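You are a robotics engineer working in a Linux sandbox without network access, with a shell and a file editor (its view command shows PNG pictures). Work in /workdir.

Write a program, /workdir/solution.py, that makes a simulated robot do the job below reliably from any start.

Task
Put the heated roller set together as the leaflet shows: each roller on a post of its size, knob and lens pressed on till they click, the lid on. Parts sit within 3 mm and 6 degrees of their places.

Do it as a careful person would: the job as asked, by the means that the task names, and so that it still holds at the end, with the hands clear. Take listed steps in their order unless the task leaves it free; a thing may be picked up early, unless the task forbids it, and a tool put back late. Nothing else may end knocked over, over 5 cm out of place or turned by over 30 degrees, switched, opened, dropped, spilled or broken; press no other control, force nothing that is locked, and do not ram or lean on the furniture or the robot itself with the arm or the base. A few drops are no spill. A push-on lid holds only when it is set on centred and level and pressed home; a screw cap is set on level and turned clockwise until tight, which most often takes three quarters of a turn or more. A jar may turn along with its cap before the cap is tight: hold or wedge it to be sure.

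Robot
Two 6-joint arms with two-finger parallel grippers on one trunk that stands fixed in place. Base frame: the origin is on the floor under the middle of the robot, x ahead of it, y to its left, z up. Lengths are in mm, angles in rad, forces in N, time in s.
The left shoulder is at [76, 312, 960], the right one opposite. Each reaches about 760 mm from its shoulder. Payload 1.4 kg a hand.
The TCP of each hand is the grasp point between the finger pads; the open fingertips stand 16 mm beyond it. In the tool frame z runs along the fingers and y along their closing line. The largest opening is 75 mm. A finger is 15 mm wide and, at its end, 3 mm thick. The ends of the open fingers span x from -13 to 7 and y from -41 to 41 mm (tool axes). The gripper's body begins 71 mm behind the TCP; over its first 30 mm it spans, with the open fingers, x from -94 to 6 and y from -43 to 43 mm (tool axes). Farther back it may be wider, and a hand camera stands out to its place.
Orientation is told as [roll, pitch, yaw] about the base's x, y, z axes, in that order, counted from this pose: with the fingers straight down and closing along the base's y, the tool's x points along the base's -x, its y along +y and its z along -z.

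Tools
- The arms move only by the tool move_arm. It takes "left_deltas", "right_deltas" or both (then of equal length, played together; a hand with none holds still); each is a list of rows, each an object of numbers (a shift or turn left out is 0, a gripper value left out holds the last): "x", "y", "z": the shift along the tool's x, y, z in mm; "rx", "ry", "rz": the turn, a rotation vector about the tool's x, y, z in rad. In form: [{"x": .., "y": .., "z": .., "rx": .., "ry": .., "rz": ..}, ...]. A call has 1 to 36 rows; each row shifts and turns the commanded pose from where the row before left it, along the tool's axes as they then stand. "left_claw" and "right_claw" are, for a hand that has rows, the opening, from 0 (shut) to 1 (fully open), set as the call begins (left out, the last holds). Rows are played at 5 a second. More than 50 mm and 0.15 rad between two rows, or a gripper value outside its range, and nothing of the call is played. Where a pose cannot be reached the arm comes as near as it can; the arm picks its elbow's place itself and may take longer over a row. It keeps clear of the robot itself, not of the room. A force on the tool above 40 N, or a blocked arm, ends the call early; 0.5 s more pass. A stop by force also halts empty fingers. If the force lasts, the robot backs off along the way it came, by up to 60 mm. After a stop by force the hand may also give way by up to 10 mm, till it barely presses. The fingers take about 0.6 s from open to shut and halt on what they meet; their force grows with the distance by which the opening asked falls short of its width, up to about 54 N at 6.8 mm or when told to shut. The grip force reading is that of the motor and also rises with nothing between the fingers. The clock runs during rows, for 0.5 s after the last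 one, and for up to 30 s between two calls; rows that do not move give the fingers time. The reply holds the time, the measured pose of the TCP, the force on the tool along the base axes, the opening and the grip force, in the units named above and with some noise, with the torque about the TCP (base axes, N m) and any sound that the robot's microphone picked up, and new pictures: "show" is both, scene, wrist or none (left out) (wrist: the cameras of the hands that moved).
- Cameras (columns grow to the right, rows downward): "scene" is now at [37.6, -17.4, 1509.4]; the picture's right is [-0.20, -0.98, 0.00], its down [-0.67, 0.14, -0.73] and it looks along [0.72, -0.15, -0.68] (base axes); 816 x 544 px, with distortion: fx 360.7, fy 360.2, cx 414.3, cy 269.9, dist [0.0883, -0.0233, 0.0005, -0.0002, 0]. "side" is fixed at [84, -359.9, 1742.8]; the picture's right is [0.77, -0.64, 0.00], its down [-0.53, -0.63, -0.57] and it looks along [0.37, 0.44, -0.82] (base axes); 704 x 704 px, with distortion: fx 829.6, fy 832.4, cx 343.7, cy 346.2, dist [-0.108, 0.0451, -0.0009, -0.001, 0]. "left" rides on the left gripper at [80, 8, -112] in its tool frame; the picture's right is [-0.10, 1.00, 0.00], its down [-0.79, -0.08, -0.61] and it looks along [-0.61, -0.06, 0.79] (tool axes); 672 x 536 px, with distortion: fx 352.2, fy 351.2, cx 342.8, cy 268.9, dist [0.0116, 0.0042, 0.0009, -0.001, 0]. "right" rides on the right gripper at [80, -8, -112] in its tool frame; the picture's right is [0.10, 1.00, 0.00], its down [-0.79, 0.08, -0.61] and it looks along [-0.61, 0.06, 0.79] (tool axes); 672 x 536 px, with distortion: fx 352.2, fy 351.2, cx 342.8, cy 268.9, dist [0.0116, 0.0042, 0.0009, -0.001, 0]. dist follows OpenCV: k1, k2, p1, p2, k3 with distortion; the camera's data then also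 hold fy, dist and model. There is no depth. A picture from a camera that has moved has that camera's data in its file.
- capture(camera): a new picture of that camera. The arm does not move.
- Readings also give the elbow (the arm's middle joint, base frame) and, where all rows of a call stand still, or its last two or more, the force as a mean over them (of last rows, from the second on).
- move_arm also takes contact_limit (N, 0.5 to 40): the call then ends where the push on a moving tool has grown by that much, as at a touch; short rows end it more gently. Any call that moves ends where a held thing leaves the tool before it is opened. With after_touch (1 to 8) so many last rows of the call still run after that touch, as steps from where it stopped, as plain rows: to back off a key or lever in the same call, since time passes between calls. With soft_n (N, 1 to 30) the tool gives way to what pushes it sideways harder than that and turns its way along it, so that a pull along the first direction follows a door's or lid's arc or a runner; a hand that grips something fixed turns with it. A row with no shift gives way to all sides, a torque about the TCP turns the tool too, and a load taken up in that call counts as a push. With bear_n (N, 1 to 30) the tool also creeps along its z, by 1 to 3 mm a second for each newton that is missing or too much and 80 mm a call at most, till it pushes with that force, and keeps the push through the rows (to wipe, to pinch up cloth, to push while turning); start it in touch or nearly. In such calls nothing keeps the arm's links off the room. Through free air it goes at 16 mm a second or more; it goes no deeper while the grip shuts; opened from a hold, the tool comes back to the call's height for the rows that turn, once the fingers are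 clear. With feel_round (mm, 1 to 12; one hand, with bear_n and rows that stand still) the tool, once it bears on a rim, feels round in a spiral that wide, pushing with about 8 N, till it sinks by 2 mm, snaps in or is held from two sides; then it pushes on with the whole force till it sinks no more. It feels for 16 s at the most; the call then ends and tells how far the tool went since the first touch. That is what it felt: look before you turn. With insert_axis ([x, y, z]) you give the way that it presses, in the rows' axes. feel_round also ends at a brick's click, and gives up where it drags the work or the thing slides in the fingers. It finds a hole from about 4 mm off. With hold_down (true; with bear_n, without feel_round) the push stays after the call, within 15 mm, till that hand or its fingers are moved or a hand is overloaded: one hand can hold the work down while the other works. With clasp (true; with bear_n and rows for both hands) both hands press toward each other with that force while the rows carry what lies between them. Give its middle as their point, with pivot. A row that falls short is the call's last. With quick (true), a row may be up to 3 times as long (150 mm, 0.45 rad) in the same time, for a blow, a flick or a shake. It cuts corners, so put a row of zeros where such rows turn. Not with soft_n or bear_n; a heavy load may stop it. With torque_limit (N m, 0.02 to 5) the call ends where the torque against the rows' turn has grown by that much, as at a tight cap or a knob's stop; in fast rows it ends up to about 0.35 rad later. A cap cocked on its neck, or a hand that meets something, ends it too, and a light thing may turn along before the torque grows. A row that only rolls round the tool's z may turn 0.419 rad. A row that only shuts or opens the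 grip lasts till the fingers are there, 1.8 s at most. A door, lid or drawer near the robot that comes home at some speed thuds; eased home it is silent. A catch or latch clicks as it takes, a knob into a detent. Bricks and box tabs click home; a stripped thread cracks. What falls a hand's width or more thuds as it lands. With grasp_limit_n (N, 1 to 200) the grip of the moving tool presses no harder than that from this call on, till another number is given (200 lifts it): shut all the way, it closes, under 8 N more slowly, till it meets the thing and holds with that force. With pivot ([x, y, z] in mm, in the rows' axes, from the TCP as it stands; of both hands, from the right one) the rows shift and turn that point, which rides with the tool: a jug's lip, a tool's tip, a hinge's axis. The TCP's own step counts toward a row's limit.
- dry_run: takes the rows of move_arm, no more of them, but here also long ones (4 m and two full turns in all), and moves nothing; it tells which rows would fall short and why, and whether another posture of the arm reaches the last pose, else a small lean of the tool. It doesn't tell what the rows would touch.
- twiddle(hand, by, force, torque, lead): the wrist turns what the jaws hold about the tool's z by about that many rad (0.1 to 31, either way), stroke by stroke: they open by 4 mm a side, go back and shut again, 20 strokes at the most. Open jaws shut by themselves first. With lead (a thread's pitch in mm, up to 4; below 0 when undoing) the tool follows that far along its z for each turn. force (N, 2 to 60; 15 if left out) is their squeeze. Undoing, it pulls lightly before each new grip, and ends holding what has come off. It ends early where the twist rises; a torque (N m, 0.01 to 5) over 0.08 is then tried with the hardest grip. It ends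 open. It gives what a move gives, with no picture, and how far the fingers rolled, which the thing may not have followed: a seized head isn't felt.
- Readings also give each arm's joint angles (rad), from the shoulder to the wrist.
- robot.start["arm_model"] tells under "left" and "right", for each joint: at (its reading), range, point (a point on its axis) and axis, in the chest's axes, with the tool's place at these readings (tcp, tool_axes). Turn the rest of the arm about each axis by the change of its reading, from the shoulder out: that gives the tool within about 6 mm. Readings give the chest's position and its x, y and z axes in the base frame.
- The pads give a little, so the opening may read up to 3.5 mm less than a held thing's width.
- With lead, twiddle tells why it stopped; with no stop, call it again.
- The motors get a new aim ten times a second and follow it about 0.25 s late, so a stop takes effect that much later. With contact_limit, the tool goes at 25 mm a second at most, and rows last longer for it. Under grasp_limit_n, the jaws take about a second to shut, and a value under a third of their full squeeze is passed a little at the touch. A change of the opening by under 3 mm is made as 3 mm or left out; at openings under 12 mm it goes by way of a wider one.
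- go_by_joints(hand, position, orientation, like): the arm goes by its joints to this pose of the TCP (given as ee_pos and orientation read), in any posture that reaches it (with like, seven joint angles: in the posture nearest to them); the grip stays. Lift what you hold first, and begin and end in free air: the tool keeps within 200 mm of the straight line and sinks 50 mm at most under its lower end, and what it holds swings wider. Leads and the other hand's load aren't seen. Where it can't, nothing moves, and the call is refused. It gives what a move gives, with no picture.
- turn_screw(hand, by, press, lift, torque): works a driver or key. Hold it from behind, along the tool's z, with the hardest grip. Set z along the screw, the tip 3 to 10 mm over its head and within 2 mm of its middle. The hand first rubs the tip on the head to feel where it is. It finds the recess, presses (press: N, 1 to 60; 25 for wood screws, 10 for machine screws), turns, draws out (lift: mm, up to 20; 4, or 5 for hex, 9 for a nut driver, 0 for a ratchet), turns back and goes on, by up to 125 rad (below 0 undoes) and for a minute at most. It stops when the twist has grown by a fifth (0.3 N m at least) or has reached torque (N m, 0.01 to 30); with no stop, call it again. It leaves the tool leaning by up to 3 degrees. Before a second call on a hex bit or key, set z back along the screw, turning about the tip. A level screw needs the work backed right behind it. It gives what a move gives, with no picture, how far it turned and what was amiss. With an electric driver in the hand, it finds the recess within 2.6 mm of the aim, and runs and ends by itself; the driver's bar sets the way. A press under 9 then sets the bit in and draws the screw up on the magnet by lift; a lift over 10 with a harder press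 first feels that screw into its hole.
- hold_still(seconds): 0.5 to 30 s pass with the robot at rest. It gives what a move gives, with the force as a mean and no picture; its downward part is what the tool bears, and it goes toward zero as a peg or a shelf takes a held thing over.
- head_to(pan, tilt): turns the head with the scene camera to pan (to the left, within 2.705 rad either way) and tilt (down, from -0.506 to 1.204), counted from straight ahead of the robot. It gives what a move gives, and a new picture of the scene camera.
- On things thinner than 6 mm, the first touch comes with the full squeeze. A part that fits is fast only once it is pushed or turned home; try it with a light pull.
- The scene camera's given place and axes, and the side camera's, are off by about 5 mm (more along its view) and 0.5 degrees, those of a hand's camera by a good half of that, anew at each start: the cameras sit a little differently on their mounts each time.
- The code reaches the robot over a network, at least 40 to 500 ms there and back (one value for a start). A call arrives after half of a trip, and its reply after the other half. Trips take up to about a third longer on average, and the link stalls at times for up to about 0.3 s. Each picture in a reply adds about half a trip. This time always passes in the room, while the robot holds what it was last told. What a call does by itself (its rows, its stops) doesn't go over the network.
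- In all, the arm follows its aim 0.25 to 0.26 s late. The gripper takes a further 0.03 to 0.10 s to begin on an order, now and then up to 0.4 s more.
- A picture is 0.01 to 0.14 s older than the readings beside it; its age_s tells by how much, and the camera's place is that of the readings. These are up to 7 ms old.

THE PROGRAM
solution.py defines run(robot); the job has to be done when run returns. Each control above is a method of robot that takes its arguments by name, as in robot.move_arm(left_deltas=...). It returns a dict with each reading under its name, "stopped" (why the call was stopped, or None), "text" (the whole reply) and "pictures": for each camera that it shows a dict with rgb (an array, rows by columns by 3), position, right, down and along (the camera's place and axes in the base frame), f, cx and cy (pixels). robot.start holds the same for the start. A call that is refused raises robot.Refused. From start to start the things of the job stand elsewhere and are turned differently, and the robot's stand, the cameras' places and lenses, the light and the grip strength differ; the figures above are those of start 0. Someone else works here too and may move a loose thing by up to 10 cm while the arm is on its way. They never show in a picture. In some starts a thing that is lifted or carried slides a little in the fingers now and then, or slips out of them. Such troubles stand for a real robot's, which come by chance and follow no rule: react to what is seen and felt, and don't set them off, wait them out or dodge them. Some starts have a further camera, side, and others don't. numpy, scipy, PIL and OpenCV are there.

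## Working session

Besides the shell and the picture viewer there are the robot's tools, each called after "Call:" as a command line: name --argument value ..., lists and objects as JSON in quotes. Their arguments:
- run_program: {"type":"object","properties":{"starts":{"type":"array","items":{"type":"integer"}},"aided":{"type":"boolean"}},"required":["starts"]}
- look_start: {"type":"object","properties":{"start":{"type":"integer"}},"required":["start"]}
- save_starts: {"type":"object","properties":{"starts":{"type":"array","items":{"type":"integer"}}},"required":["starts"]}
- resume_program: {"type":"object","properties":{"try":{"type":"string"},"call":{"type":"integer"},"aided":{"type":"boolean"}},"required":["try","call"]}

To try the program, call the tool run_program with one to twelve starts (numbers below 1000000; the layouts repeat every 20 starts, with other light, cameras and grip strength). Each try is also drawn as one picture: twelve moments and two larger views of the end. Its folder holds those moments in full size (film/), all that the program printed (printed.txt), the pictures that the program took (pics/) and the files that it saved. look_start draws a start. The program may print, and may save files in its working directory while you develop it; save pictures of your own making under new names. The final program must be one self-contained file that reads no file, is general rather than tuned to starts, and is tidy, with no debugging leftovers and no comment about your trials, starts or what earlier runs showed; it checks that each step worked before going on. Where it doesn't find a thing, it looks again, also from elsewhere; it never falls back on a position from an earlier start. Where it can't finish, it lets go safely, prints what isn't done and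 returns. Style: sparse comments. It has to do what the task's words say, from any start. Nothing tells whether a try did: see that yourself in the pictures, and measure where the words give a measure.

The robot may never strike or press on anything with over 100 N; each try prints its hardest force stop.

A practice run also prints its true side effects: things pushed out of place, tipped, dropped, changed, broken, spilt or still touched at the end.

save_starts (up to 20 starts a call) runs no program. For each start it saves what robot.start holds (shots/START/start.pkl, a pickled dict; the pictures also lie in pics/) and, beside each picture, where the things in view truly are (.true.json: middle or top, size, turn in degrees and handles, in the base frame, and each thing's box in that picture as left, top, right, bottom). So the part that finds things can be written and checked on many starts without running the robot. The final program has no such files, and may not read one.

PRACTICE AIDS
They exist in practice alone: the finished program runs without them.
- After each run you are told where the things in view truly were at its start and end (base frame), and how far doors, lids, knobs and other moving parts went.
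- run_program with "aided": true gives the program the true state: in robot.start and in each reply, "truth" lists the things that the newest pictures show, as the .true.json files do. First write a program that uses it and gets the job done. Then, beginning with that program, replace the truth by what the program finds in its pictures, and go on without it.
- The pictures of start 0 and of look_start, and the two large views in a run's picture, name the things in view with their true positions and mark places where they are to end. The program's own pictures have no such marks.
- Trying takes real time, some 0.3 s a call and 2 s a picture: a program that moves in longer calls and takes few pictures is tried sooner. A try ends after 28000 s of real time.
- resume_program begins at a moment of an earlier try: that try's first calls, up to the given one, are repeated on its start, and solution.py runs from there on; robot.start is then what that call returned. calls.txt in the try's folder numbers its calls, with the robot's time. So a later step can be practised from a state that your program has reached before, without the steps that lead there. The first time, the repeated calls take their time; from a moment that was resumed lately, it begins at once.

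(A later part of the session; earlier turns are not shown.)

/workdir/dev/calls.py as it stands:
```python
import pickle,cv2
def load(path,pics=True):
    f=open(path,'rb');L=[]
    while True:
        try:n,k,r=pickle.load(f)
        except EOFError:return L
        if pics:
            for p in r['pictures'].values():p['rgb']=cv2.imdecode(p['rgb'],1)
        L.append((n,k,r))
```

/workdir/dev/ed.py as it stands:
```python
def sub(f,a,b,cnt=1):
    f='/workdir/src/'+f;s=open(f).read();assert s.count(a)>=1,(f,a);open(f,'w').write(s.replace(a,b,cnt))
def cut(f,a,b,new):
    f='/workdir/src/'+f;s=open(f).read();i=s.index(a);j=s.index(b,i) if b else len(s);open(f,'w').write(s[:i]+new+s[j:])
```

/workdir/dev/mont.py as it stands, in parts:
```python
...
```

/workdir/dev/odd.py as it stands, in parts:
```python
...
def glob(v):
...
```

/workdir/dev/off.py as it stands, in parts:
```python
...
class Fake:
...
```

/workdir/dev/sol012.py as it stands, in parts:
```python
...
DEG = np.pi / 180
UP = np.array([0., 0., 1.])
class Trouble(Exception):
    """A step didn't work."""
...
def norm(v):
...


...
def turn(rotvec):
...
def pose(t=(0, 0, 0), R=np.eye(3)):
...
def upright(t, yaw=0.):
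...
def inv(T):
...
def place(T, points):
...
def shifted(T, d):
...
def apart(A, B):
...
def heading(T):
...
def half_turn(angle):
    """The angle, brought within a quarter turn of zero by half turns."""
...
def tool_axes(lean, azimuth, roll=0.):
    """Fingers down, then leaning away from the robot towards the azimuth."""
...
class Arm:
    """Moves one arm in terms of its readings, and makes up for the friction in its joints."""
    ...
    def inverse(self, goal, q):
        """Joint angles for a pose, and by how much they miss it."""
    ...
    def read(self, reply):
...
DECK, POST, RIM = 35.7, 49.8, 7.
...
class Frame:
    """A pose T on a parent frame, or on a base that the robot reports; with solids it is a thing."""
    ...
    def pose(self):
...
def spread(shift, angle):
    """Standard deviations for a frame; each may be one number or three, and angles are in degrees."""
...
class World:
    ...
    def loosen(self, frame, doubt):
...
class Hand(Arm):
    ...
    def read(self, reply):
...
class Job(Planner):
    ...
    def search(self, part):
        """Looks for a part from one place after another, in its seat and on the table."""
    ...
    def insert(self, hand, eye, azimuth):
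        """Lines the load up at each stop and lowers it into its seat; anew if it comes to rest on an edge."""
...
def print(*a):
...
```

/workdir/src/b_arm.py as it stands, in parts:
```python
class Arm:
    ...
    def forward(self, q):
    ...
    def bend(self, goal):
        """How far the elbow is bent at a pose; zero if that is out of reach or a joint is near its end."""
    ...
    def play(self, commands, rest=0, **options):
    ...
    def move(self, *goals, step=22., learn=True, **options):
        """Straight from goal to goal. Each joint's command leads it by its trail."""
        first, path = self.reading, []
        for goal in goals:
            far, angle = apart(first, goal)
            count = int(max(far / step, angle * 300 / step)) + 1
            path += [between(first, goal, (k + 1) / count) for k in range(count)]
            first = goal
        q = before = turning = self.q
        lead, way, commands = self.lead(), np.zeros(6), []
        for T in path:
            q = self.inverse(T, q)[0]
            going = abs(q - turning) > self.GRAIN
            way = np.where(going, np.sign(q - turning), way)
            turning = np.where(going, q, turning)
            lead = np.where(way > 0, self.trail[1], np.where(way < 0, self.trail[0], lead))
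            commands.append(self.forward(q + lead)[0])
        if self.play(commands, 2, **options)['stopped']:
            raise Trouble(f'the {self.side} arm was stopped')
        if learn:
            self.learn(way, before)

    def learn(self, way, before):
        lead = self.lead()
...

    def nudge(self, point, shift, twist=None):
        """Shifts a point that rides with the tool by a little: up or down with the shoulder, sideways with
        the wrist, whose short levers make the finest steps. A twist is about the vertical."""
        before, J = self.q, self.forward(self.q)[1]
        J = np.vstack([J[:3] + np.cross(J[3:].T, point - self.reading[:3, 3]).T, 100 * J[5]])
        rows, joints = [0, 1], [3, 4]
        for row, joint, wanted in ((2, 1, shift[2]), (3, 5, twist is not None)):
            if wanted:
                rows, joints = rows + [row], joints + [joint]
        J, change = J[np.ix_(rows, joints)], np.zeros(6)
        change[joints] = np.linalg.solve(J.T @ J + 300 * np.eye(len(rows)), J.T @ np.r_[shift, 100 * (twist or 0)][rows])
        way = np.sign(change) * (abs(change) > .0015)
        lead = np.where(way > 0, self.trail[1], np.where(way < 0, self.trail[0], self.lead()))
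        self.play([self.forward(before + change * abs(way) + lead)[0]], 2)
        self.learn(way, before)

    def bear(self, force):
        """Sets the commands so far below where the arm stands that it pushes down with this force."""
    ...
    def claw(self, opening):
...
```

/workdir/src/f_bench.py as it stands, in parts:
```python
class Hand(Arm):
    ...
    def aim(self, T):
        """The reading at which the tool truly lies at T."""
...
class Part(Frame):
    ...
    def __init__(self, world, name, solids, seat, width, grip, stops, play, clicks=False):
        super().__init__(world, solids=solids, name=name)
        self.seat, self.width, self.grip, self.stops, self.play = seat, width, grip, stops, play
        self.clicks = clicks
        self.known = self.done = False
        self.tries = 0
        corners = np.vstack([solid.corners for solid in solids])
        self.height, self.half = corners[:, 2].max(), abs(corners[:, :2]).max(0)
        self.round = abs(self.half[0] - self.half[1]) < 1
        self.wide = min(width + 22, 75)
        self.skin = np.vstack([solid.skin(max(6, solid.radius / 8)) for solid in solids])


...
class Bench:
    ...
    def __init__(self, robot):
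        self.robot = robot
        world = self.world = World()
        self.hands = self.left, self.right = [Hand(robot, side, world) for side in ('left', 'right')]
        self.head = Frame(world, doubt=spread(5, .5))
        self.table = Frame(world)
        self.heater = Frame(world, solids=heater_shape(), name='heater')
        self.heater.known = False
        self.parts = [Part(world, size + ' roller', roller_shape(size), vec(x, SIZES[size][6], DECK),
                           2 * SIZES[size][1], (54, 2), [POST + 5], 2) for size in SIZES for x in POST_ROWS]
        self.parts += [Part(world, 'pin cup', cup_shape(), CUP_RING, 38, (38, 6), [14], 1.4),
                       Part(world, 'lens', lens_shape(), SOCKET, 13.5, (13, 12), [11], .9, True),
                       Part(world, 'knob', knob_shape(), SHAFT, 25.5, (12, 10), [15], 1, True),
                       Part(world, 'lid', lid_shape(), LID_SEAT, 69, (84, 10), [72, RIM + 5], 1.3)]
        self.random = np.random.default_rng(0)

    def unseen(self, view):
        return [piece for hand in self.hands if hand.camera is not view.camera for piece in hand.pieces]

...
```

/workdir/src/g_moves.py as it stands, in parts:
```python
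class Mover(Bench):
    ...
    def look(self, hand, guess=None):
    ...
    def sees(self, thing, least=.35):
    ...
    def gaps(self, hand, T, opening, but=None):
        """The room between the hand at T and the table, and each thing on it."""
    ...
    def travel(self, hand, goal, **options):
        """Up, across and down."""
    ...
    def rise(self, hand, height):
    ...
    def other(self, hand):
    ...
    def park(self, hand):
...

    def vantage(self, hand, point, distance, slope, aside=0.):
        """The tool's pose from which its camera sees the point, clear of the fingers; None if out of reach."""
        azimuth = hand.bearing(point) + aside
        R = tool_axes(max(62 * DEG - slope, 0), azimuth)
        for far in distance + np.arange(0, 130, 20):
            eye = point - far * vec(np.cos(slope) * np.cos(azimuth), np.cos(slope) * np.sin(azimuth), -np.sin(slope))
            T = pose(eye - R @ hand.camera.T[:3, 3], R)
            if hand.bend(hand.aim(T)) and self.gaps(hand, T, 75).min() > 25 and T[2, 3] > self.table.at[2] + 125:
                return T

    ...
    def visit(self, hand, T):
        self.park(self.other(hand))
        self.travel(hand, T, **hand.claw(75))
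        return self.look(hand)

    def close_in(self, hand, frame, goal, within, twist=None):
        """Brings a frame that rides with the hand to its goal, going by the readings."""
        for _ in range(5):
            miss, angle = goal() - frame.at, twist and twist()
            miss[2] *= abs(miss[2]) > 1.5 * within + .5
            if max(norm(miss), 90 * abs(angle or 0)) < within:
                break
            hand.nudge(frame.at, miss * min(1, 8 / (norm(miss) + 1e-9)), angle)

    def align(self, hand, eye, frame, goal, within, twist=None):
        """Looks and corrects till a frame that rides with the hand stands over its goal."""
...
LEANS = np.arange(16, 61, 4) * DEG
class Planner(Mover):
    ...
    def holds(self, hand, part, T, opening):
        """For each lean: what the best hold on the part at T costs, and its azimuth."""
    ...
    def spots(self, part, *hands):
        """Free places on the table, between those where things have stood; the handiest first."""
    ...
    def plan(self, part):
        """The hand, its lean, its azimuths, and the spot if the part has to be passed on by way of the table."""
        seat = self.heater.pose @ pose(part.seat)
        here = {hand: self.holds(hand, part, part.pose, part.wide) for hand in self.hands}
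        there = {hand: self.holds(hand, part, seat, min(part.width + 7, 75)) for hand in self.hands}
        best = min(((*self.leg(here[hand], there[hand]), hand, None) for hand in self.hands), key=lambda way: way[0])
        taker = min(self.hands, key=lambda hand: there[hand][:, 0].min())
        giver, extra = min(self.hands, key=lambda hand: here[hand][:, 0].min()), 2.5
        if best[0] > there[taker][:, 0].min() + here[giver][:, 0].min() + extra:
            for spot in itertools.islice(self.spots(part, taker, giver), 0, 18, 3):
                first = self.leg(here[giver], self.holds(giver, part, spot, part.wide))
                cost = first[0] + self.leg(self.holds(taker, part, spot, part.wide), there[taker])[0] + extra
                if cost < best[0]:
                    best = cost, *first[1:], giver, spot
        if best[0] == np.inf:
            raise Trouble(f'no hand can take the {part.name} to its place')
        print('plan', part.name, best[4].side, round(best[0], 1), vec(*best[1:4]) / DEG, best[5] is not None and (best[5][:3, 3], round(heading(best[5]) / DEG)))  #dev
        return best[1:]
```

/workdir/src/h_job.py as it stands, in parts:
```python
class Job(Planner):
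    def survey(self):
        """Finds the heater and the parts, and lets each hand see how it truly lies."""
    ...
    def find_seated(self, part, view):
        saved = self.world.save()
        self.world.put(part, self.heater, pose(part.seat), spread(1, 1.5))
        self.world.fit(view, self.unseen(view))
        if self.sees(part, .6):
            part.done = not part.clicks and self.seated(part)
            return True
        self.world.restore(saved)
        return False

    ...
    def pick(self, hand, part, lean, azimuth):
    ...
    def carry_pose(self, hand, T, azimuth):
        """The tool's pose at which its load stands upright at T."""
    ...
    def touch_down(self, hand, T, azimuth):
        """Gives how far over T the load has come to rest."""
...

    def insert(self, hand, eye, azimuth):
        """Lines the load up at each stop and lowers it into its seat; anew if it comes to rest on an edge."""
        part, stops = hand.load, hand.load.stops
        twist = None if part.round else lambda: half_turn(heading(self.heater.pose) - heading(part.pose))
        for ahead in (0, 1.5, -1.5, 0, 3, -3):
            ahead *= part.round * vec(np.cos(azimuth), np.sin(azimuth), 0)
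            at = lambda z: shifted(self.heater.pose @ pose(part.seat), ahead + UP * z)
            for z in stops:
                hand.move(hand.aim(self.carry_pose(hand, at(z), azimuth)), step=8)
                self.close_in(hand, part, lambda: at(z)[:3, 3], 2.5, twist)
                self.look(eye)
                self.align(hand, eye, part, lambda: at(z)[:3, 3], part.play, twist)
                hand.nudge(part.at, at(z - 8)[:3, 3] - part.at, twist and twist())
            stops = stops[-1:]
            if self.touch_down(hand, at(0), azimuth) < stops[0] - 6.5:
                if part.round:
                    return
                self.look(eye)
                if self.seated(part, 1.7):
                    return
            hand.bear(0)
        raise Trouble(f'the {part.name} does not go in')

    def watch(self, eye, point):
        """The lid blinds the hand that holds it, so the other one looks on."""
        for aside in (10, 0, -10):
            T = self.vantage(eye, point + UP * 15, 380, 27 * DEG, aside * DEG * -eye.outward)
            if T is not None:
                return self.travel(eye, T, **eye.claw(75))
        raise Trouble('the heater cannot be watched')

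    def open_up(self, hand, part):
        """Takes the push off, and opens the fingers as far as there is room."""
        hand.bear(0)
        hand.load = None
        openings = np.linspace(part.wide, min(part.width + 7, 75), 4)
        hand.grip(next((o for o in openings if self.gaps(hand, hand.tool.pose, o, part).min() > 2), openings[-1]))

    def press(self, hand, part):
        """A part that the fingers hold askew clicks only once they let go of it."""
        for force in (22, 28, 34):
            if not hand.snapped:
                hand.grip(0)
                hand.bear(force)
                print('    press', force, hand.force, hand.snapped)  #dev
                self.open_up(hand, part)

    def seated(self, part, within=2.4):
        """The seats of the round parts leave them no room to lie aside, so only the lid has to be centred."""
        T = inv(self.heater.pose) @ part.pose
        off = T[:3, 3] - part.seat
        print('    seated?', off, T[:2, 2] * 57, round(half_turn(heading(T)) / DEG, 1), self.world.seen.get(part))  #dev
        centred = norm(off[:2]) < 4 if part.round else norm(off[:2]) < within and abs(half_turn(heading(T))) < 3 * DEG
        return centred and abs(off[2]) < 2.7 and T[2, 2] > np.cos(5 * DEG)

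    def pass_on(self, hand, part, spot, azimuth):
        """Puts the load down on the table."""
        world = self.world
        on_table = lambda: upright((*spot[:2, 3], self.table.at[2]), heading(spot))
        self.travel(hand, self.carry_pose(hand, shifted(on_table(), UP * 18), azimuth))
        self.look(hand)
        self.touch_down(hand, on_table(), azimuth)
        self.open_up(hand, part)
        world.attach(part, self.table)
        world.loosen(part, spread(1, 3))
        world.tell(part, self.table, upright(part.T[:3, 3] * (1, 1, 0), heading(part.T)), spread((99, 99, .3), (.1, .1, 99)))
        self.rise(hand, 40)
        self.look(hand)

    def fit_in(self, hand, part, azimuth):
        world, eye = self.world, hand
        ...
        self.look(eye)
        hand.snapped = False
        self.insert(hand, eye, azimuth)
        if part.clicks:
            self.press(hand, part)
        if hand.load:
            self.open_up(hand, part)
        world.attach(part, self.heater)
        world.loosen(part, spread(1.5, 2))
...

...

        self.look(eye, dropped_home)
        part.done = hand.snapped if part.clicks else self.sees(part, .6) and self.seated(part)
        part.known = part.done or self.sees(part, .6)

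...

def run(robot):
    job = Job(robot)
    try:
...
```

```bash
cd /workdir; grep -E "^  move|^plan|STOP" /tmp/rp_012_start4/log.txt | cut -c1-140 | sed 's/\.0//g' | awk 'NR%1==0' | head -130
```

```text
  move 1 right [[-4, -26, -18, -12, -10, -8], [4, 27, 4, 14, 11, 8]]
  move 2 left [[-4, -26, -18, -12, -10, -8], [4, 27, 4, 14, 11, 8]]
  move 4 left [[-4, -26, -15, -13, -10, -8], [2, 18, 4, 14, 11, 9]]
  move 5 right [[-4, -21, -18, -12, -8, -8], [6, 27, 9, 14, 11, 11]]
plan large roller left 0.7 [48.  -7.5 -8.5] False
  move 7 right [[-4, -21, -20, -11, -8, -8], [5, 22, 9, 14, 13, 9]]
  move 8 left [[-4, -26, -14, -13, -11, -10], [2, 14, 4, 12, 11, 9]]
  move 10 left [[-4, -26, -11, -18, -11, -10], [4, 13, 4, 12, 11, 10]]
  move 12 left [[-4, -26, -11, -20, -11, -10], [4, 12, 10, 12, 10, 10]]
  move 16 left [[-3, -26, -11, -16, -11, -10], [4, 15, 8, 14, 10, 10]]
  move 18 left [[-3, -26, -10, -16, -11, -10], [5, 14, 8, 10, 8, 10]]
  move 21 left [[-1, -26, -10, -26, -11, -9], [5, 18, 15, 10, 8, 10]]
  move 25 left [[-1, -26, -10, -26, -11, -9], [5, 18, 15, 10, 8, 10]]
plan large roller left 0.2 [ 36.  -16.5  -9.2] False
  move 27 left [[-1, -30, -14, -26, -11, -9], [5, 18, 15, 15, 8, 10]]
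  move 29 left [[-1, -30, -14, -20, -11, -8], [4, 16, 12, 15, 8, 10]]
  move 31 left [[-1, -30, -14, -18, -11, -8], [6, 16, 12, 15, 8, 11]]
  move 34 left [[-1, -30, -14, -16, -11, -8], [4, 16, 12, 15, 8, 11]]
  move 36 left [[-2, -30, -12, -16, -12, -8], [4, 16, 12, 9, 8, 12]]
  move 42 left [[-3, -34, -12, -20, -11, -8], [4, 18, 22, 9, 7, 12]]
  move 46 left [[-3, -34, -12, -20, -11, -8], [4, 18, 22, 9, 7, 12]]
plan medium roller left 1.2 [ 48.  -31.3  -3. ] False
  move 48 left [[-3, -36, -9, -20, -11, -8], [4, 18, 22, 10, 7, 12]]
  move 50 left [[-3, -36, -9, -22, -11, -6], [2, 17, 17, 10, 7, 12]]
  move 52 left [[-3, -36, -11, -22, -11, -6], [3, 18, 17, 10, 5, 12]]
  move 55 left [[-3, -36, -11, -22, -11, -6], [3, 19, 14, 10, 5, 12]]
  move 57 left [[-2, -36, -17, -22, -11, -6], [3, 21, 14, 15, 7, 14]]
  move 63 left [[-4, -39, -17, -21, -11, -8], [3, 18, 17, 15, 7, 14]]
  move 67 left [[-4, -39, -17, -21, -11, -8], [3, 18, 17, 15, 7, 14]]
plan medium roller left 0.6 [ 36.  -24.6  -4.3] False
  move 69 left [[-4, -39, -12, -21, -11, -8], [3, 18, 17, 11, 7, 14]]
  move 71 left [[-4, -39, -12, -21, -12, -9], [3, 19, 14, 11, 7, 14]]
  move 73 left [[-4, -39, -12, -20, -14, -9], [4, 19, 13, 11, 7, 13]]
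  move 76 left [[-4, -39, -12, -19, -13, -9], [6, 18, 14, 11, 7, 13]]
  move 78 left [[-3, -23, -12, -10, -13, -9], [6, 18, 8, 11, 5, 13]]
  move 81 left [[-3, -23, -12, -13, -13, -9], [6, 20, 11, 11, 6, 13]]
  move 85 left [[-3, -23, -12, -13, -13, -9], [6, 20, 11, 11, 6, 13]]
plan small roller left 1.2 [ 52.  -40.4  -6.9] False
  move 87 left [[-3, -29, -14, -13, -13, -9], [6, 20, 11, 15, 6, 13]]
  move 89 left [[-3, -29, -14, -12, -9, -8], [4, 14, 12, 15, 6, 13]]
  move 91 left [[-5, -29, -14, -18, -9, -8], [4, 14, 15, 15, 5, 11]]
  move 94 left [[-3, -29, -14, -19, -9, -8], [4, 13, 17, 15, 7, 11]]
  move 96 left [[-0, -29, -19, -19, -9, -8], [4, 19, 17, 17, 10, 12]]
  move 105 left [[-0, -38, -19, -20, -11, -9], [5, 17, 14, 17, 9, 12]]
  move 109 left [[-0, -38, -19, -20, -11, -9], [5, 17, 14, 17, 9, 12]]
plan small roller left 0.6 [ 40.  -44.8  -8.5] False
  move 111 left [[-0, -43, -8, -20, -11, -9], [5, 17, 14, 13, 9, 12]]
  move 113 left [[-0, -43, -8, -23, -11, -6], [4, 14, 20, 13, 9, 12]]
  move 115 left [[-2, -43, -8, -28, -10, -6], [4, 12, 24, 13, 9, 11]]
  move 120 left [[-2, -45, -8, -26, -12, -6], [4, 11, 24, 12, 9, 11]]
  move 122 left [[-1, -45, -8, -26, -12, -6], [4, 13, 24, 12, 7, 12]]
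  move 127 left [[-1, -45, -8, -26, -13, -8], [5, 12, 24, 12, 9, 12]]
  move 131 left [[-1, -45, -8, -26, -13, -8], [5, 12, 24, 12, 9, 12]]
plan pin cup right 1.9 [60.  14.8 34.5] False
  move 133 left [[-1, -46, -6, -26, -13, -8], [5, 12, 24, 12, 9, 12]]
  move 134 right [[2, -21, -24, -11, -7, -3], [5, 20, 9, 16, 13, 9]]
  move 136 right [[2, -21, -18, -15, -7, -3], [4, 16, 9, 16, 10, 6]]
  move 138 right [[2, -21, -18, -18, -7, -5], [6, 18, 9, 16, 15, 6]]
  move 141 right [[2, -21, -18, -18, -7, -6], [5, 17, 11, 16, 12, 6]]
  move 143 right [[2, -21, -18, -25, -11, -9], [3, 20, 15, 16, 12, 6]]
  move 146 right [[2, -21, -18, -21, -11, -9], [2, 26, 10, 16, 9, 6]]
  move 150 right [[2, -21, -18, -21, -11, -9], [2, 26, 10, 16, 9, 6]]
  move 152 right [[2, -26, -25, -21, -11, -9], [2, 26, 10, 24, 9, 6]]
  move 153 left [[-4, -29, -6, -26, -12, -12], [5, 12, 16, 15, 9, 12]]
  move 155 left [[-4, -29, -14, -26, -12, -12], [3, 15, 16, 18, 7, 12]]
  move 157 left [[-4, -29, -14, -16, -12, -12], [6, 16, 13, 18, 11, 16]]
  move 158 right [[1, -15, -27, -21, -11, -8], [2, 26, 10, 21, 9, 6]]
  move 160 right [[1, -15, -29, -21, -15, -11], [1, 26, 10, 24, 9, 6]]
  move 161 left [[-6, -24, -13, -16, -12, -14], [6, 16, 13, 17, 11, 16]]
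  move 163 left [[-6, -24, -6, -16, -14, -14], [5, 11, 13, 13, 11, 16]]
plan lens right 4.5 [32.  12.5 41.2] (array([505.3,  64.4, 748.7]), -6)
  move 165 left [[-6, -29, -6, -16, -14, -14], [6, 11, 19, 15, 12, 15]]
  move 166 right [[-4, -10, -29, -21, -15, -11], [1, 26, 4, 25, 12, 5]]
  move 168 right [[-4, -10, -25, -15, -15, -11], [2, 22, 4, 25, 10, 3]]
  move 170 right [[-4, -10, -25, -14, -13, -11], [2, 22, 7, 25, 10, 7]]
  move 176 right [[-4, -10, -25, -15, -13, -11], [2, 22, 8, 23, 9, 9]]
  move 178 right [[-4, -10, -25, -17, -10, -9], [3, 22, 10, 23, 9, 9]]
  move 182 right [[-4, -10, -25, -17, -10, -9], [3, 22, 10, 23, 9, 9]]
plan lens left 1.9 [ 20.  -29.8  -9.3] False
  move 184 right [[-4, -22, -20, -17, -10, -9], [3, 22, 10, 20, 9, 9]]
  move 185 left [[-7, -29, -13, -16, -14, -16], [6, 7, 19, 18, 12, 15]]
  move 187 left [[-7, -29, -16, -16, -14, -13], [6, 11, 19, 18, 10, 15]]
  move 189 left [[-3, -29, -16, -16, -13, -13], [6, 11, 21, 18, 10, 15]]
  move 194 left [[-3, -29, -16, -14, -12, -13], [5, 12, 21, 11, 11, 15]]
  move 196 left [[0, -29, -16, -14, -12, -13], [5, 13, 19, 11, 9, 12]]
  move 203 left [[0, -33, -16, -16, -12, -12], [5, 10, 23, 13, 6, 12]]
   #214 STOPPED stopped in row 21 (left hand): the arm was blocked (hand on something outside); the commanded pose is now the measured one
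  move 217 left [[0, -33, -16, -16, -12, -12], [5, 10, 23, 13, 6, 12]]
plan lens left 1.9 [20.  -9.3 -9.2] False
  move 219 left [[0, -41, -19, -16, -12, -12], [5, 10, 23, 12, 6, 12]]
  move 221 left [[0, -41, -19, -17, -12, -12], [5, 7, 16, 12, 6, 12]]
  move 223 left [[0, -41, -19, -19, -12, -12], [5, 7, 15, 12, 6, 12]]
  move 229 left [[0, -45, -19, -17, -12, -12], [5, 7, 12, 12, 8, 12]]
  move 231 left [[-2, -45, -19, -19, -11, -12], [5, 7, 11, 12, 8, 12]]
  move 257 left [[-2, -46, -34, -9, -12, -12], [3, 11, 11, 10, 12, 12]]
  move 267 left [[-2, -46, -34, -9, -12, -12], [3, 11, 11, 10, 12, 12]]
plan knob right 1.8 [44.  19.5 39.4] False
  move 269 left [[-2, -46, -21, -9, -12, -12], [3, 11, 11, 5, 12, 12]]
  move 270 right [[-3, -13, -28, -17, -8, -10], [3, 22, 10, 21, 9, 9]]
  move 272 right [[-3, -13, -23, -12, -8, -12], [3, 12, 10, 21, 7, 9]]
  move 274 right [[-4, -13, -23, -10, -10, -11], [3, 7, 13, 21, 7, 9]]
  move 278 right [[-2, -13, -23, -8, -12, -11], [3, 7, 14, 22, 7, 9]]
  move 280 right [[-2, -13, -34, -8, -14, -13], [3, 17, 14, 31, 7, 9]]
  move 290 right [[-2, -18, -24, -14, -16, -13], [6, 7, 14, 24, 5, 10]]
   #293 STOPPED stopped in row 22 (right hand): the arm was blocked; the commanded pose is now the measured one
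  move 296 right [[-2, -18, -24, -14, -16, -13], [6, 7, 14, 24, 5, 10]]
plan lid right 5.6 [ 44.   -0.7 -17.7] (array([520.3, -70.6, 748.8]), -18)
  move 298 right [[-2, -35, -16, -14, -16, -13], [6, 7, 14, 15, 5, 10]]
  move 300 right [[-2, -35, -1, -14, -16, -13], [6, 7, 14, 1, 8, 13]]
  move 308 right [[-6, -46, -1, -32, -15, -6], [6, 7, 24, -2, 11, 12]]
  move 312 right [[-8, -46, -1, -32, -12, -8], [6, 7, 24, -2, 11, 12]]
  move 314 right [[-8, -46, -1, -32, -12, -8], [1, 7, 24, -2, 19, 10]]
  move 318 right [[-8, -46, -1, -32, -12, -8], [1, 7, 24, -2, 19, 10]]
plan lid left 1.3 [ 44.  -18.9  -0.8] False
  move 320 right [[-8, -46, 2, -32, -12, -8], [1, 7, 24, -6, 19, 10]]
  move 321 left [[-10, -39, -21, -9, -18, -18], [3, 11, 16, 3, 12, 12]]
  move 323 left [[-10, -39, -9, -17, -18, -15], [8, 7, 16, 3, 17, 12]]
  move 325 left [[-10, -39, -9, -23, -18, -15], [8, 7, 23, 3, 18, 9]]
  move 328 left [[-10, -39, -9, -26, -18, -14], [8, 7, 24, 3, 18, 9]]
  move 329 right [[-13, -46, 2, -32, -23, -13], [1, 7, 24, -6, 19, 10]]
  move 331 left [[-1, -39, 2, -26, -15, -13], [8, 7, 24, -6, 18, 9]]
```

```bash
cd /workdir/dev; cat > /tmp/t2.py <<'E'
import sys;sys.path.insert(0,'/workdir/dev')
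from off import *
for d in sorted(glob.glob('/workdir/runs/01[12]*')):
    L=load(d+'/calls.pkl',False)
    for s in ('left','right'):
        A=Arm(Fake(L[0][2]),s);C=A.command
        for i,(n,k,r) in enumerate(L):
            rows=k.get(s+'_deltas',[]);Cs=[]
            for dd in rows:C=C@pose([dd.get(a,0) for a in 'xyz'],turn([dd.get(a,0) for a in ('rx','ry','rz')]));Cs.append(C)
            A.read(r)
            if rows and (r['stopped'] or A.force[2]>14):
                if r['stopped']:
                    m=re.search(r'row (\d+)',r['stopped']);C=Cs[int(m.group(1))-1]
                print(d[-10:],s,i,len(rows),'far %.0f ang %.2f'%apart(C,A.reading),(1000*(A.inverse(C,A.q)[0]-A.q)).round(),A.force,r.get('heard',''),(r['stopped'] or '')[:70],'dt %.1f'%(r['clock']-L[i-1][2]['clock']))
            if rows and r['stopped']:C=A.reading
E
python3 /tmp/t2.py
```

```text
011_start0 left 291 11 far 78 ang 0.19 [  4. 119.  44.  25.   5.  -1.] [ 1.2  0.  19.7] snap  dt 3.6
011_start0 left 319 17 far 142 ang 0.41 [  3. 128.  58. 226.   7.   5.] [-3.6  0.8 19.1]  stopped in row 17 (left hand): the arm was blocked (hand on something  dt 5.6
011_start0 left 320 26 far 185 ang 0.55 [ -0. 175.  69. 303.   9.   1.] [-6.1  2.4 24.7]  stopped in row 26 (left hand): the arm was blocked (hand on something  dt 6.5
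011_start0 left 321 31 far 228 ang 0.69 [  1. 215.  85. 388.   8.  -3.] [-0.4  1.   1.7]  stopped in row 30 (left hand): the arm was blocked (hand on something  dt 6.7
011_start3 left 276 11 far 88 ang 0.22 [ -4. 119.  61.  38.  11. -13.] [ 0.3 -0.2 20.1]   dt 4.2
011_start3 left 277 6 far 114 ang 0.28 [ -5. 155.  85.  41.  21. -14.] [-1.9 -0.2 24.9]   dt 1.8
011_start3 left 278 6 far 148 ang 0.37 [ -5. 202. 110.  57.  33. -17.] [-1.5 -0.4 29.8]  stopped in row 6 (left hand): the arm was blocked (hand on something o dt 1.7
011_start3 left 318 11 far 74 ang 0.19 [ -5. 102.  51.  35.  16. -10.] [-1.1 -1.1 19.8]   dt 3.9
011_start3 left 319 6 far 100 ang 0.25 [ -5. 137.  74.  41.  28. -11.] [-3.3 -1.  25.6]   dt 1.8
011_start3 left 320 6 far 132 ang 0.34 [ -8. 180.  97.  59.  42. -16.] [-1.6 -1.2 30.6]  stopped in row 6 (left hand): the arm was blocked; the commanded pose  dt 1.9
011_start3 left 344 11 far 75 ang 0.19 [ -5. 106.  52.  30.   7.  -8.] [ 0.2 -1.1 20.9]   dt 3.9
011_start3 left 345 6 far 99 ang 0.25 [ -3. 143.  68.  37.  15. -10.] [-1.6 -0.8 25. ]   dt 1.8
011_start3 left 346 6 far 132 ang 0.33 [ -6. 189.  93.  50.  27. -13.] [-1.2 -1.5 31.1]  stopped in row 6 (left hand): the arm was blocked; the commanded pose  dt 1.8
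012_start1 left 197 13 far 102 ang 0.27 [  3. 137.  61.  68.   2.   0.] [-3.1  0.7 21. ]   dt 3.2
012_start1 left 201 19 far 125 ang 0.33 [  4. 172.  73.  86.   3.   2.] [-2.2  0.3 26.5]   dt 4.4
012_start1 left 205 22 far 162 ang 0.43 [  3. 220.  99. 114.   6.  -0.] [-0.8  0.   6.7]  stopped in row 21 (left hand): the arm was blocked (hand on something  dt 4.7
012_start2 left 196 13 far 93 ang 0.24 [  4. 108.  83.  49.   5.   7.] [-1.6  0.3 19.6] snap  dt 3.3
012_start2 right 222 22 far 198 ang 0.52 [ -2. 189.  64. 262.  -5.  -0.] [-6.  -4.7 23.6] snap stopped in row 22 (right hand): the arm was blocked; the commanded pos dt 5.6
012_start4 left 206 12 far 94 ang 0.24 [  3. 118.  78.  42.  -2.   0.] [-1.3  0.1 19.6]   dt 3.2
012_start4 left 210 18 far 116 ang 0.30 [  2. 150.  93.  52.   1.   1.] [-2.5  0.5 25.3]   dt 4.4
012_start4 left 214 21 far 149 ang 0.38 [  4. 195. 123.  62.   1.   1.] [-2.9  1.2 29.6]  stopped in row 21 (left hand): the arm was blocked (hand on something  dt 4.9
012_start4 left 260 12 far 77 ang 0.19 [  1. 120.  38.  29. -10.   2.] [-2.1  0.3 19.6]   dt 3.1
012_start4 left 264 17 far 100 ang 0.24 [ -0. 148.  63.  29. -11.   4.] [-2.9  0.8 25.4]   dt 4.1
012_start4 right 293 22 far 191 ang 0.50 [  1. 176.  83. 237.   8.  -5.] [-5.6 -3.8 22.3] snap stopped in row 22 (right hand): the arm was blocked; the commanded pos dt 5.6
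012_start5 left 203 13 far 100 ang 0.25 [  1. 132.  72.  49.   2.   1.] [ 0.3  0.2 21.3]   dt 3.6
012_start5 left 207 18 far 122 ang 0.32 [  2. 167.  77.  74.   3.   1.] [-2.2  0.4 26.9]   dt 4.6
012_start5 left 211 21 far 158 ang 0.42 [  3. 218.  99. 101.   7.   3.] [-0.2 -0.4  6.7]  stopped in row 20 (left hand): the arm was blocked (hand on something  dt 4.9
012_start5 left 233 12 far 86 ang 0.22 [  2. 120.  52.  48.   4.   0.] [-0.1 -0.5 21.8]   dt 3.4
012_start5 left 237 18 far 109 ang 0.28 [  0. 153.  69.  59.   3.  -0.] [-1.7 -0.2 26.3]   dt 4.6
012_start5 left 241 21 far 145 ang 0.38 [ -1. 206.  85.  89.   6.  -0.] [ 0.9 -0.5  6.2]  stopped in row 20 (left hand): the arm was blocked (hand on something  dt 4.8
012_start5 left 292 12 far 81 ang 0.21 [  3. 114.  45.  50.  21.  -1.] [-0.6  0.5 19.7]   dt 3.3
012_start5 left 296 18 far 104 ang 0.27 [  2. 152.  53.  69.  25.  -3.] [-2.2 -0.1 25.5]   dt 4.7
012_start5 left 300 21 far 139 ang 0.37 [  1. 197.  80.  88.  33.  -3.] [-1.8 -1.1 28.4]  stopped in row 21 (left hand): the arm was blocked (hand on something  dt 4.9
012_start6 left 215 13 far 105 ang 0.28 [  2. 139.  63.  75.  -3.  -3.] [-1.6  0.1 21.2]   dt 3.5
012_start6 left 219 19 far 126 ang 0.34 [  0. 165.  80.  91.  -4.  -5.] [-3.6  0.2 26.5]   dt 4.6
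012_start6 left 223 22 far 165 ang 0.45 [  2. 215. 111. 119.  -0.  -4.] [-0.6  0.   6. ]  stopped in row 21 (left hand): the arm was blocked (hand on something  dt 5.0
012_start6 left 264 12 far 81 ang 0.20 [  2. 121.  40.  42.  -5.  -0.] [ 0.1 -0.2 21.1] snap  dt 3.3
012_start6 left 268 18 far 104 ang 0.27 [ -1. 160.  45.  65.  -7.  -2.] [-2.5  0.6 26.4]   dt 4.5
012_start6 left 272 21 far 140 ang 0.37 [  2. 206.  67.  98.  -7.  -1.] [-3.   0.7 29.1]  stopped in row 21 (left hand): the arm was blocked (hand on something  dt 4.8
012_start7 left 213 13 far 100 ang 0.27 [  0. 138.  50.  82.   3.  -2.] [-0.7  0.1 21.6]   dt 3.4
012_start7 left 217 19 far 124 ang 0.33 [ -1. 166.  77.  91.   3.  -3.] [-2.2  0.2 25.8]   dt 4.6
012_start7 left 221 22 far 161 ang 0.44 [ -1. 220.  93. 126.   6.  -4.] [-0.8 -0.4  6.8]  stopped in row 21 (left hand): the arm was blocked (hand on something  dt 5.0
012_start7 left 266 13 far 84 ang 0.22 [  2. 109.  56.  59.  17.  -5.] [ 0.9 -0.2 21.5]   dt 3.4
012_start7 left 270 18 far 107 ang 0.29 [  1. 141.  69.  77.  22.  -6.] [-2.3 -0.1 25.6]   dt 4.4
012_start7 left 274 21 far 144 ang 0.39 [  1. 199.  82. 110.  31.  -7.] [-0.4 -0.2 28.9]  stopped in row 21 (left hand): the arm was blocked (hand on something  dt 4.9
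```

```bash
cd /workdir; for s in 1 5; do echo == $s; awk '/^plan lens left/{p=1} p' runs/012_start$s/log.txt | cut -c1-200 | sed 's/\] hea.*len:/] len:/' | head -48; done
```

```text
== 1
plan lens left 2.0 [ 24.  -33.8  -6.4] False
    look #175 l [-2.6  4.   3.5] [-2.2 -1.4  0.7] len:39/0.9 kno:23/1.0 lid:55/0.9
    look #177 l [-1.5  2.2  4.2] [-2.  -1.3  1. ] len:41/0.9 kno:16/1.0 lid:44/0.9
    align [-0.8  0.  -0.1] None
    grasp miss [ 0.   1.  -0.7]
    opening 12.5
    look #180 l [-2.3  1.7  3.5] [-1.8 -1.4  1.1] pin:19/0.3 len:24/0.8 kno:27/1.0 lid:39/0.9
    look #182 l [-0.5 -0.4  0.2] [-1.3 -1.6  0.5] len:23/0.3 lid:37/0.9 | err [ 0.2 -0.4 -0.3] tilt 0/0.8
    look #184 l [0.4 1.2 0.8] [-1.4 -1.6  0.3] len:22/0.5 lid:28/1.0 | err [ 0.7  0.2 -0.2] tilt 1/0.2
    align [-0.3  2.2 -0.6] None
    look #188 l [-0.1  2.1  0.8] [-1.6 -1.6  0.2] len:23/0.6 lid:29/1.0 | err [ 1.1 -0.5 -0.3] tilt 0/0.6
    align [1.1 0.4 0.3] None
    look #192 l [0.  1.4 0.8] [-1.4 -1.6  0.3] len:22/0.6 lid:30/1.0 | err [ 0.3  0.4 -0.4] tilt 1/0.9
    align [ 0.3 -0.7  0.2] None
    down [1.  0.1 0.4] [0.3 0.1] [-0.9  0.5  4. ]
    press 22 [-3.1  0.7 21. ] False
    press 28 [-2.2  0.3 26.5] False
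   #205 STOPPED stopped in row 21 (left hand): the arm was blocked (hand on something outside); the commanded pose is now the measured one
    press 34 [-0.8  0.   6.7] False
    look #209 l [0.1 1.1 2. ] [-1.4 -1.5  0.3] len:22/1.0 lid:38/0.9
plan lens left 2.0 [20.  -6.4 -6.3] False
    look #211 l [-0.7 -0.3  0.9] [-1.4 -1.6  0.5] len:21/1.0 lid:41/0.9
    look #213 l [ 0.1 -1.   1.6] [-1.4 -1.6  0.6] len:23/0.9 lid:37/0.9
    align [-2.9 -2.4 -2.1] None
    grasp miss [-1.6  0.2 -4.5]
    opening 20.5
Trying again: the lens is not in the grip.
plan lens left 2.0 [20.  -6.3 -6.3] False
    look #224 l [-0.7 -0.4  0.8] [-1.4 -1.6  0.6] len:22/0.9 lid:41/0.9
    look #226 l [-0.5 -0.8  0.6] [-1.4 -1.7  0.5] len:22/0.8 lid:28/1.0
    align [-2.1  0.  -5.4] None
    grasp miss [ 0.7 -0.3 -1.2]
    opening 20.5
Trying again: the lens is not in the grip.
plan lens left 2.0 [20.  -6.3 -6.3] False
    look #233 l [-0.5  2.   0.9] [-1.5 -1.7  0.2] len:22/0.9 lid:39/0.9
    look #235 l [-0.6  2.2  1. ] [-1.5 -1.7  0.2] len:22/1.0 lid:35/0.9
    align [-1.3  0.4 -2.7] None
    grasp miss [-0.8  0.3 -1.8]
    opening 20.5
Trying again: the lens is not in the grip.
plan lens left 2.0 [20.  -6.3 -6.3] False
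    look #243 l [-0.3 -0.2  0.8] [-1.4 -1.6  0.6] len:22/0.8 lid:41/0.9
    look #245 l [-0.3 -0.7  0.7] [-1.5 -1.7  0.6] len:21/0.9 lid:35/1.0
    align [-2.  -1.5 -4. ] None
    grasp miss [-3.3  1.2 -3.2]
    opening 20.5
Trying again: the lens is not in the grip.
== 5
plan lens left 1.9 [ 20.  -32.3  -7.1] False
    look #176 l [0.8 0.4 2.7] [-1.2 -1.  -0.3] len:38/0.9 kno:19/1.0 lid:18/0.9
    look #178 l [ 0.5 -1.5  2.9] [-1.2 -0.9 -0.2] len:41/0.9 kno:14/1.0 lid:19/1.0
    align [ 1.  -2.2  1.1] None
    grasp miss [-0.3 -0.3 -2. ]
    opening 12.5
    look #184 l [ 1.7 -1.7  4. ] [-1.1 -0.8  0.1] len:15/1.0 kno:17/1.0 lid:5/1.0
    look #186 l [ 2.3 -1.6  1.2] [-0.7 -1.3 -0.3] len:13/0.7 lid:38/0.7 | err [ 1.8 -0.  -1.7] tilt 1/0.6
    look #189 l [ 2.4 -0.5  1.8] [-0.9 -1.2 -0.4] len:14/0.9 lid:28/0.8 | err [ 1.4 -1.  -1.9] tilt 1/0.4
    align [ 1.4  1.  -0.3] None
    look #195 l [ 2.4 -1.   1.8] [-0.6 -1.3 -0.5] len:14/0.9 lid:30/0.9 | err [ 1.1 -0.6 -1.7] tilt 1/0.4
    align [ 1.1 -0.6 -0.1] None
    look #198 l [ 2.3 -1.3  1.9] [-0.6 -1.3 -0.5] len:13/0.9 lid:29/0.9 | err [ 2.  -0.2 -1.3] tilt 1/0.4
    align [-0.  -0.3 -0.7] None
    down [0.8 0.1 2.8] [-0.1  0.1] [ 1.7 -0.2  7.3]
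    press 22 [ 0.3  0.2 21.3] False
    press 28 [-2.2  0.4 26.9] False
   #211 STOPPED stopped in row 20 (left hand): the arm was blocked (hand on something outside); the commanded pose is now the measured one
    press 34 [-0.2 -0.4  6.7] False
    look #215 l [ 2.7 -1.8  3.3] [-0.6 -1.  -0.5] len:23/0.9 lid:42/0.9
plan lens left 1.9 [20.  -7.  -7.1] False
    look #217 l [ 2.1 -2.2  1.9] [-0.5 -1.2 -0.5] len:22/1.0 lid:42/0.9
    look #219 l [ 2.2 -1.6  1.8] [-0.6 -1.2 -0.6] len:23/1.0 lid:35/1.0
    align [-4.7  1.2 -6.2] None
    grasp miss [-0.2  0.6 -1.3]
    opening 12.2
    look #222 l [ 2.2 -1.8  1.2] [-0.7 -1.1 -0.5] len:9/1.0 lid:28/1.0
    look #224 l [ 2.4 -2.9  2.1] [-0.7 -1.1 -0.4] len:17/0.6 lid:41/0.9 | err [ 1.2  0.6 -0.4] tilt 1/0.3
    look #226 l [ 2.4 -3.1  1.9] [-0.7 -1.2 -0.4] len:18/0.7 lid:31/0.9 | err [ 1.  -0.2 -1.1] tilt 2/0.1
    align [-2.  -0.2 -2.5] None
    look #228 l [ 2.8 -3.6  2.5] [-0.6 -1.1 -0.4] len:17/0.8 lid:29/1.0 | err [ 1.6 -0.1 -1.2] tilt 2/0.9
    align [-0.3 -0.2 -2.6] None
    down [ 0.8 -2.  -0.9] [-0.6  0.3] [-1.2 -0.2  3.8]
    press 22 [-0.1 -0.5 21.8] False
    press 28 [-1.7 -0.2 26.3] False
   #241 STOPPED stopped in row 20 (left hand): the arm was blocked (hand on something outside); the commanded pose is now the measured one
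    press 34 [ 0.9 -0.5  6.2] False
    look #245 l [ 3.1 -3.1  3.5] [-0.6 -1.1 -0.4] len:22/1.0 lid:41/0.8
plan lens left 2.0 [20.  -7.1 -7.1] False
    look #247 l [ 2.5 -1.1  2.4] [-0.6 -1.1 -0.6] len:22/1.0 lid:41/0.9
    look #249 l [ 2.2 -0.8  2.6] [-0.6 -1.1 -0.7] len:23/1.0 lid:34/1.0
    align [-0.5  1.8  0.4] None
    grasp miss [-0.7  0.  -2.1]
    opening 20.5
Trying again: the lens is not in the grip.
plan lens left 2.0 [20.  -7.  -7.1] False
    look #256 l [ 2.4 -0.8  2.2] [-0.6 -1.1 -0.7] len:21/0.9 lid:45/0.9
    look #258 l [ 2.6 -3.2  2.1] [-0.4 -1.2 -0.5] len:23/1.0 lid:37/0.9
```

```bash
cd /workdir; cat > /tmp/e1.py <<'E'
import sys;sys.path.insert(0,'/workdir/dev')
from ed import *
cut('b_arm.py',"        q = before = turning = self.q","    def nudge",'''        q = turning = self.q
        lead, way, commands = self.lead(), np.zeros(6), []
        for T in path:
            q = self.inverse(T, q)[0]
            going = abs(q - turning) > self.GRAIN
            way = np.where(going, np.sign(q - turning), way)
            turning = np.where(going, q, turning)
            lead = np.where(way > 0, self.trail[1], np.where(way < 0, self.trail[0], lead))
            commands.append(self.forward(q + lead)[0])
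        if self.play(commands, 2, **options)['stopped'] or apart(self.reading, goal)[0] > 45:
            raise Trouble(f'the {self.side} arm was held up')
        if learn:
            self.learn(way, q)

    def learn(self, way, wanted):
        """What a joint fell short by adds to its trail, and partly to the opposite one, as a load would."""
        self.trail += (wanted - self.q) * abs(way) * (.5 + .2 * np.outer((-1, 1), way))
        usual = self.TRAIL[1] - self.TRAIL[0]
        width = np.clip(self.trail[1] - self.trail[0], .6 * usual, 1.5 * usual)
        self.trail = np.clip(self.trail.mean(0), -.06, .06) + np.outer((-.5, .5), width)

''')
sub('b_arm.py',"        self.learn(way, before)\n\n    def bear","        self.learn(way, before + change)\n\n    def bear")
sub('g_moves.py',"def vantage(self, hand, point, distance, slope, aside=0.):\n        \"\"\"The tool's pose from which its camera sees the point, clear of the fingers; None if out of reach.\"\"\"",
 "def vantage(self, hand, point, distance, slope, aside, clear=4 * DEG):\n        \"\"\"The tool's pose from which its camera sees the point so far clear of the fingers; None if out of reach.\"\"\"")
sub('g_moves.py',"max(62 * DEG - slope, 0)","max(58 * DEG + clear - slope, 0)")
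sub('g_moves.py',"""            hand.nudge(frame.at, miss * min(1, 8 / (norm(miss) + 1e-9)), angle)
""","""            if norm(miss) > 6:
                hand.move(upright(frame.at + miss, angle or 0) @ pose(-frame.at) @ hand.reading, step=8)
            else:
                hand.nudge(frame.at, miss, angle)
""")
cut('h_job.py',"    def insert(","    def open_up",'''    def insert(self, hand, eye, azimuth):
        """Lines the load up at each stop and lowers it into its seat; anew if it comes to rest on an edge."""
        part, stops = hand.load, hand.load.stops
        for ahead in (0, 1.5, -1.5, 0, 3, -3):
            at = lambda z: shifted(self.seat(part), turn(UP * azimuth) @ (ahead, 0, z))
            for z in stops:
                hand.move(hand.aim(self.carry_pose(hand, at(z), azimuth)), step=8)
                self.close_in(hand, part, lambda: at(z)[:3, 3], 2.5, self.twist(part))
                self.look(eye)
                self.align(hand, eye, part, lambda: at(z)[:3, 3], part.play, self.twist(part))
                hand.nudge(part.at, at(z - 8)[:3, 3] - part.at)
            stops = stops[-1:]
            if self.touch_down(hand, at(0), azimuth) < stops[0] - 6.5 and (part.round or self.centre(hand, eye)):
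                return
            hand.bear(0)
        raise Trouble(f'the {part.name} does not go in')

    def twist(self, part):
        return None if part.round else lambda: half_turn(heading(self.heater.pose) - heading(part.pose))

    def centre(self, hand, eye):
        """The rim leaves the lid some room, so it is lifted a little, lined up and set down again."""
        lid = hand.load
        corners = lid.solids[0].corners[lid.solids[0].corners[:, 2] < .1]
        for within in (1.3, 1.3, 1.7, 2):
            self.look(eye)
            print('    corners', place(inv(self.seat(lid)) @ lid.pose, corners)[:, 2].max())  #dev
            if place(inv(self.seat(lid)) @ lid.pose, corners)[:, 2].max() > RIM - 1.5:
                break
            if self.seated(lid, within):
                return True
            hand.bear(0)
            self.align(hand, eye, lid, lambda: place(self.seat(lid), UP * 3), 1, self.twist(lid))
            hand.nudge(lid.at, place(self.seat(lid), -3 * UP) - lid.at)
        return False

    def watch(self, eye, point):
        """The lid blinds the hand that holds it, so the other one looks on."""
        for aside in (10, 0, -10):
            T = self.vantage(eye, point + UP * 45, 400, 32 * DEG, aside * DEG * -eye.outward, 12 * DEG)
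            if T is not None:
                return self.travel(eye, T, **eye.claw(75))
        raise Trouble('the heater cannot be watched')

''')
cut('h_job.py',"    def press(","    def seated",'''    def press(self, part):
        """Presses a part home with the shut fingertips, harder and harder till it clicks."""
        ways = [(cost + 3 * lean, lean, azimuth, hand) for hand in self.hands
                for lean, (cost, azimuth) in zip(LEANS, self.holds(hand, part, shifted(part.pose, UP * 10), 0))]
        cost, lean, azimuth, hand = min(ways, key=lambda way: way[0])
        if cost == np.inf:
            raise Trouble(f'no hand can press the {part.name}')
        print('plan press', hand.side, lean / DEG, azimuth / DEG)  #dev
        R = tool_axes(lean, azimuth)
        goal = lambda z: pose(part.at + UP * (part.height + z) - R @ (5, 0, 16), R)
        self.park(self.other(hand))
        self.travel(hand, goal(25), **hand.claw(0))
        self.look(hand)
        hand.move(hand.aim(goal(8)), step=8)
        self.close_in(hand, hand.tool, lambda: goal(8)[:3, 3], 2.5)
        self.look(hand)
        self.align(hand, hand, hand.tool, lambda: goal(8)[:3, 3], 1.2)
        hand.nudge(hand.tool.at, goal(0)[:3, 3] - hand.tool.at)
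        hand.move(hand.aim(goal(-4)), step=6, learn=False)
        for force in (5, 17, 23, 28, 34):
            if not hand.snapped:
                hand.bear(force)
                print('    press', force, hand.force, hand.snapped, hand.tool.at - goal(0)[:3, 3])  #dev
        hand.bear(0)
        self.rise(hand, 35)
        self.world.loosen(part, spread(1, 2))
        self.look(hand)
        part.known = self.sees(part)

''')
sub('h_job.py',"""        T = inv(self.heater.pose) @ part.pose
        off = T[:3, 3] - part.seat
""","""        T = inv(self.seat(part)) @ part.pose
        off = T[:3, 3]
""")
sub('h_job.py',"""        on_table = lambda""","""        self.park(self.other(hand))
        on_table = lambda""")
sub('h_job.py',"""        seat = self.heater.pose @ pose(part.seat)
        self.travel""","""        seat = self.seat(part)
        self.travel""")
sub('h_job.py',"""        hand.snapped = False
        self.insert(hand, eye, azimuth)
        if part.clicks:
            self.press(hand, part)
        if hand.load:
            self.open_up(hand, part)
""","""        self.insert(hand, eye, azimuth)
        self.open_up(hand, part)
""")
sub('h_job.py',"""        if self.sees(part, .6):
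            part.done = not part.clicks and self.seated(part)
            return True
""","""        if self.sees(part, .6):
            return True
""")
cut('h_job.py',"        part.done = hand.snapped if","def run(",'''        part.known = self.sees(part, .6)

    def in_place(self, part):
        return part.known and part.parent is self.heater and self.seated(part)

    def advance(self, part):
        """One step towards having the part in its place."""
        if not part.known:
            return self.search(part)
        if self.in_place(part):
            return self.press(part)
        lean, here, there, hand, spot = self.plan(part)
        self.pick(hand, part, lean, here)
        if spot is None:
            self.fit_in(hand, part, there)
        else:
            self.pass_on(hand, part, spot, there)

    def put_aside(self, hand):
        part = hand.load
        for spot in self.spots(part, hand):
            T = self.carry_pose(hand, spot, heading(spot))
            if hand.bend(hand.aim(T)) and self.gaps(hand, T, part.wide).min() > 3:
                return self.pass_on(hand, part, spot, heading(spot))

    def free_hands(self):
        """Puts down what a hand still holds, and lifts the hands clear."""
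        for hand in self.hands:
            if hand.load:
                self.put_aside(hand)
            elif self.table.at[2] and self.gaps(hand, hand.tool.pose, hand.opening).min() < 15:
                self.rise(hand, 45)

    def assemble(self):
        self.survey()
        for part in self.parts:
            self.left.snapped = self.right.snapped = False
            for _ in range(9):
                try:
                    self.advance(part)
                except Trouble as trouble:
                    print(f'Trying again: {trouble}.')
                    self.free_hands()
                part.done = self.in_place(part) and (not part.clicks or self.left.snapped or self.right.snapped)
                if part.done:
                    break
            else:
                raise Trouble(f'the {part.name} could not be put in its place')


''')
sub('f_bench.py',"        self.tries = 0\n","")
sub('f_bench.py',"    def unseen(self","    def seat(self, part):\n        return self.heater.pose @ pose(part.seat)\n\n    def unseen(self")
sub('f_bench.py',"        self.head = Frame(world, doubt=spread(5, .5))\n","")
sub('f_bench.py',"[72, RIM + 5]","[72, RIM + 7]")
sub('g_moves.py',"        seat = self.heater.pose @ pose(part.seat)\n","        seat = self.seat(part)\n")
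E
python3 /tmp/e1.py; dev/mk.sh; cat dev/p1.py | head -40; sed -n 1,60p runs/012_start4/calls.txt | head -5
```

```text
from off import *
dev_look=lambda *a:None
J=Job(Fake(pickle.load(open('/workdir/shots/0/start.pkl','rb'))));W=J.world
W.put(J.table,None,pose(UP*748),0);W.put(J.heater,J.table,pose((638,160,0)),0)
for p,xy in zip(J.parts,[(503,257),(503,187),(503,119),(503,55),(503,-45),(503,-103),(503,-197),(563,-200),(553,-140),(661,-110)]):W.put(p,J.table,pose((*xy,0)),0)
J.footprints=np.vstack([place(t.pose,t.solids[0].corners) for t in J.obstacles()])[:,:2]
print(J.left.pivots[1],J.left.home[:3,3])
for p in J.parts:
    for k in range(3):
        t=time.time();l,a,b,h,spot=J.plan(p);print('   t',round(time.time()-t,1))
        if spot is None:break
        W.put(p,J.table,inv(J.table.pose)@spot,0)
    if p is J.parts[-1]:
        for a in (10,0,-10):print(J.vantage(J.right,vec(654,160,799),380,27*DEG,a*DEG))
    W.put(p,J.heater,pose(p.seat),0)
1 2.8 s move_arm
2 7.5 s move_arm
3 8.4 s move_arm
4 15.1 s move_arm
5 18.8 s move_arm
```

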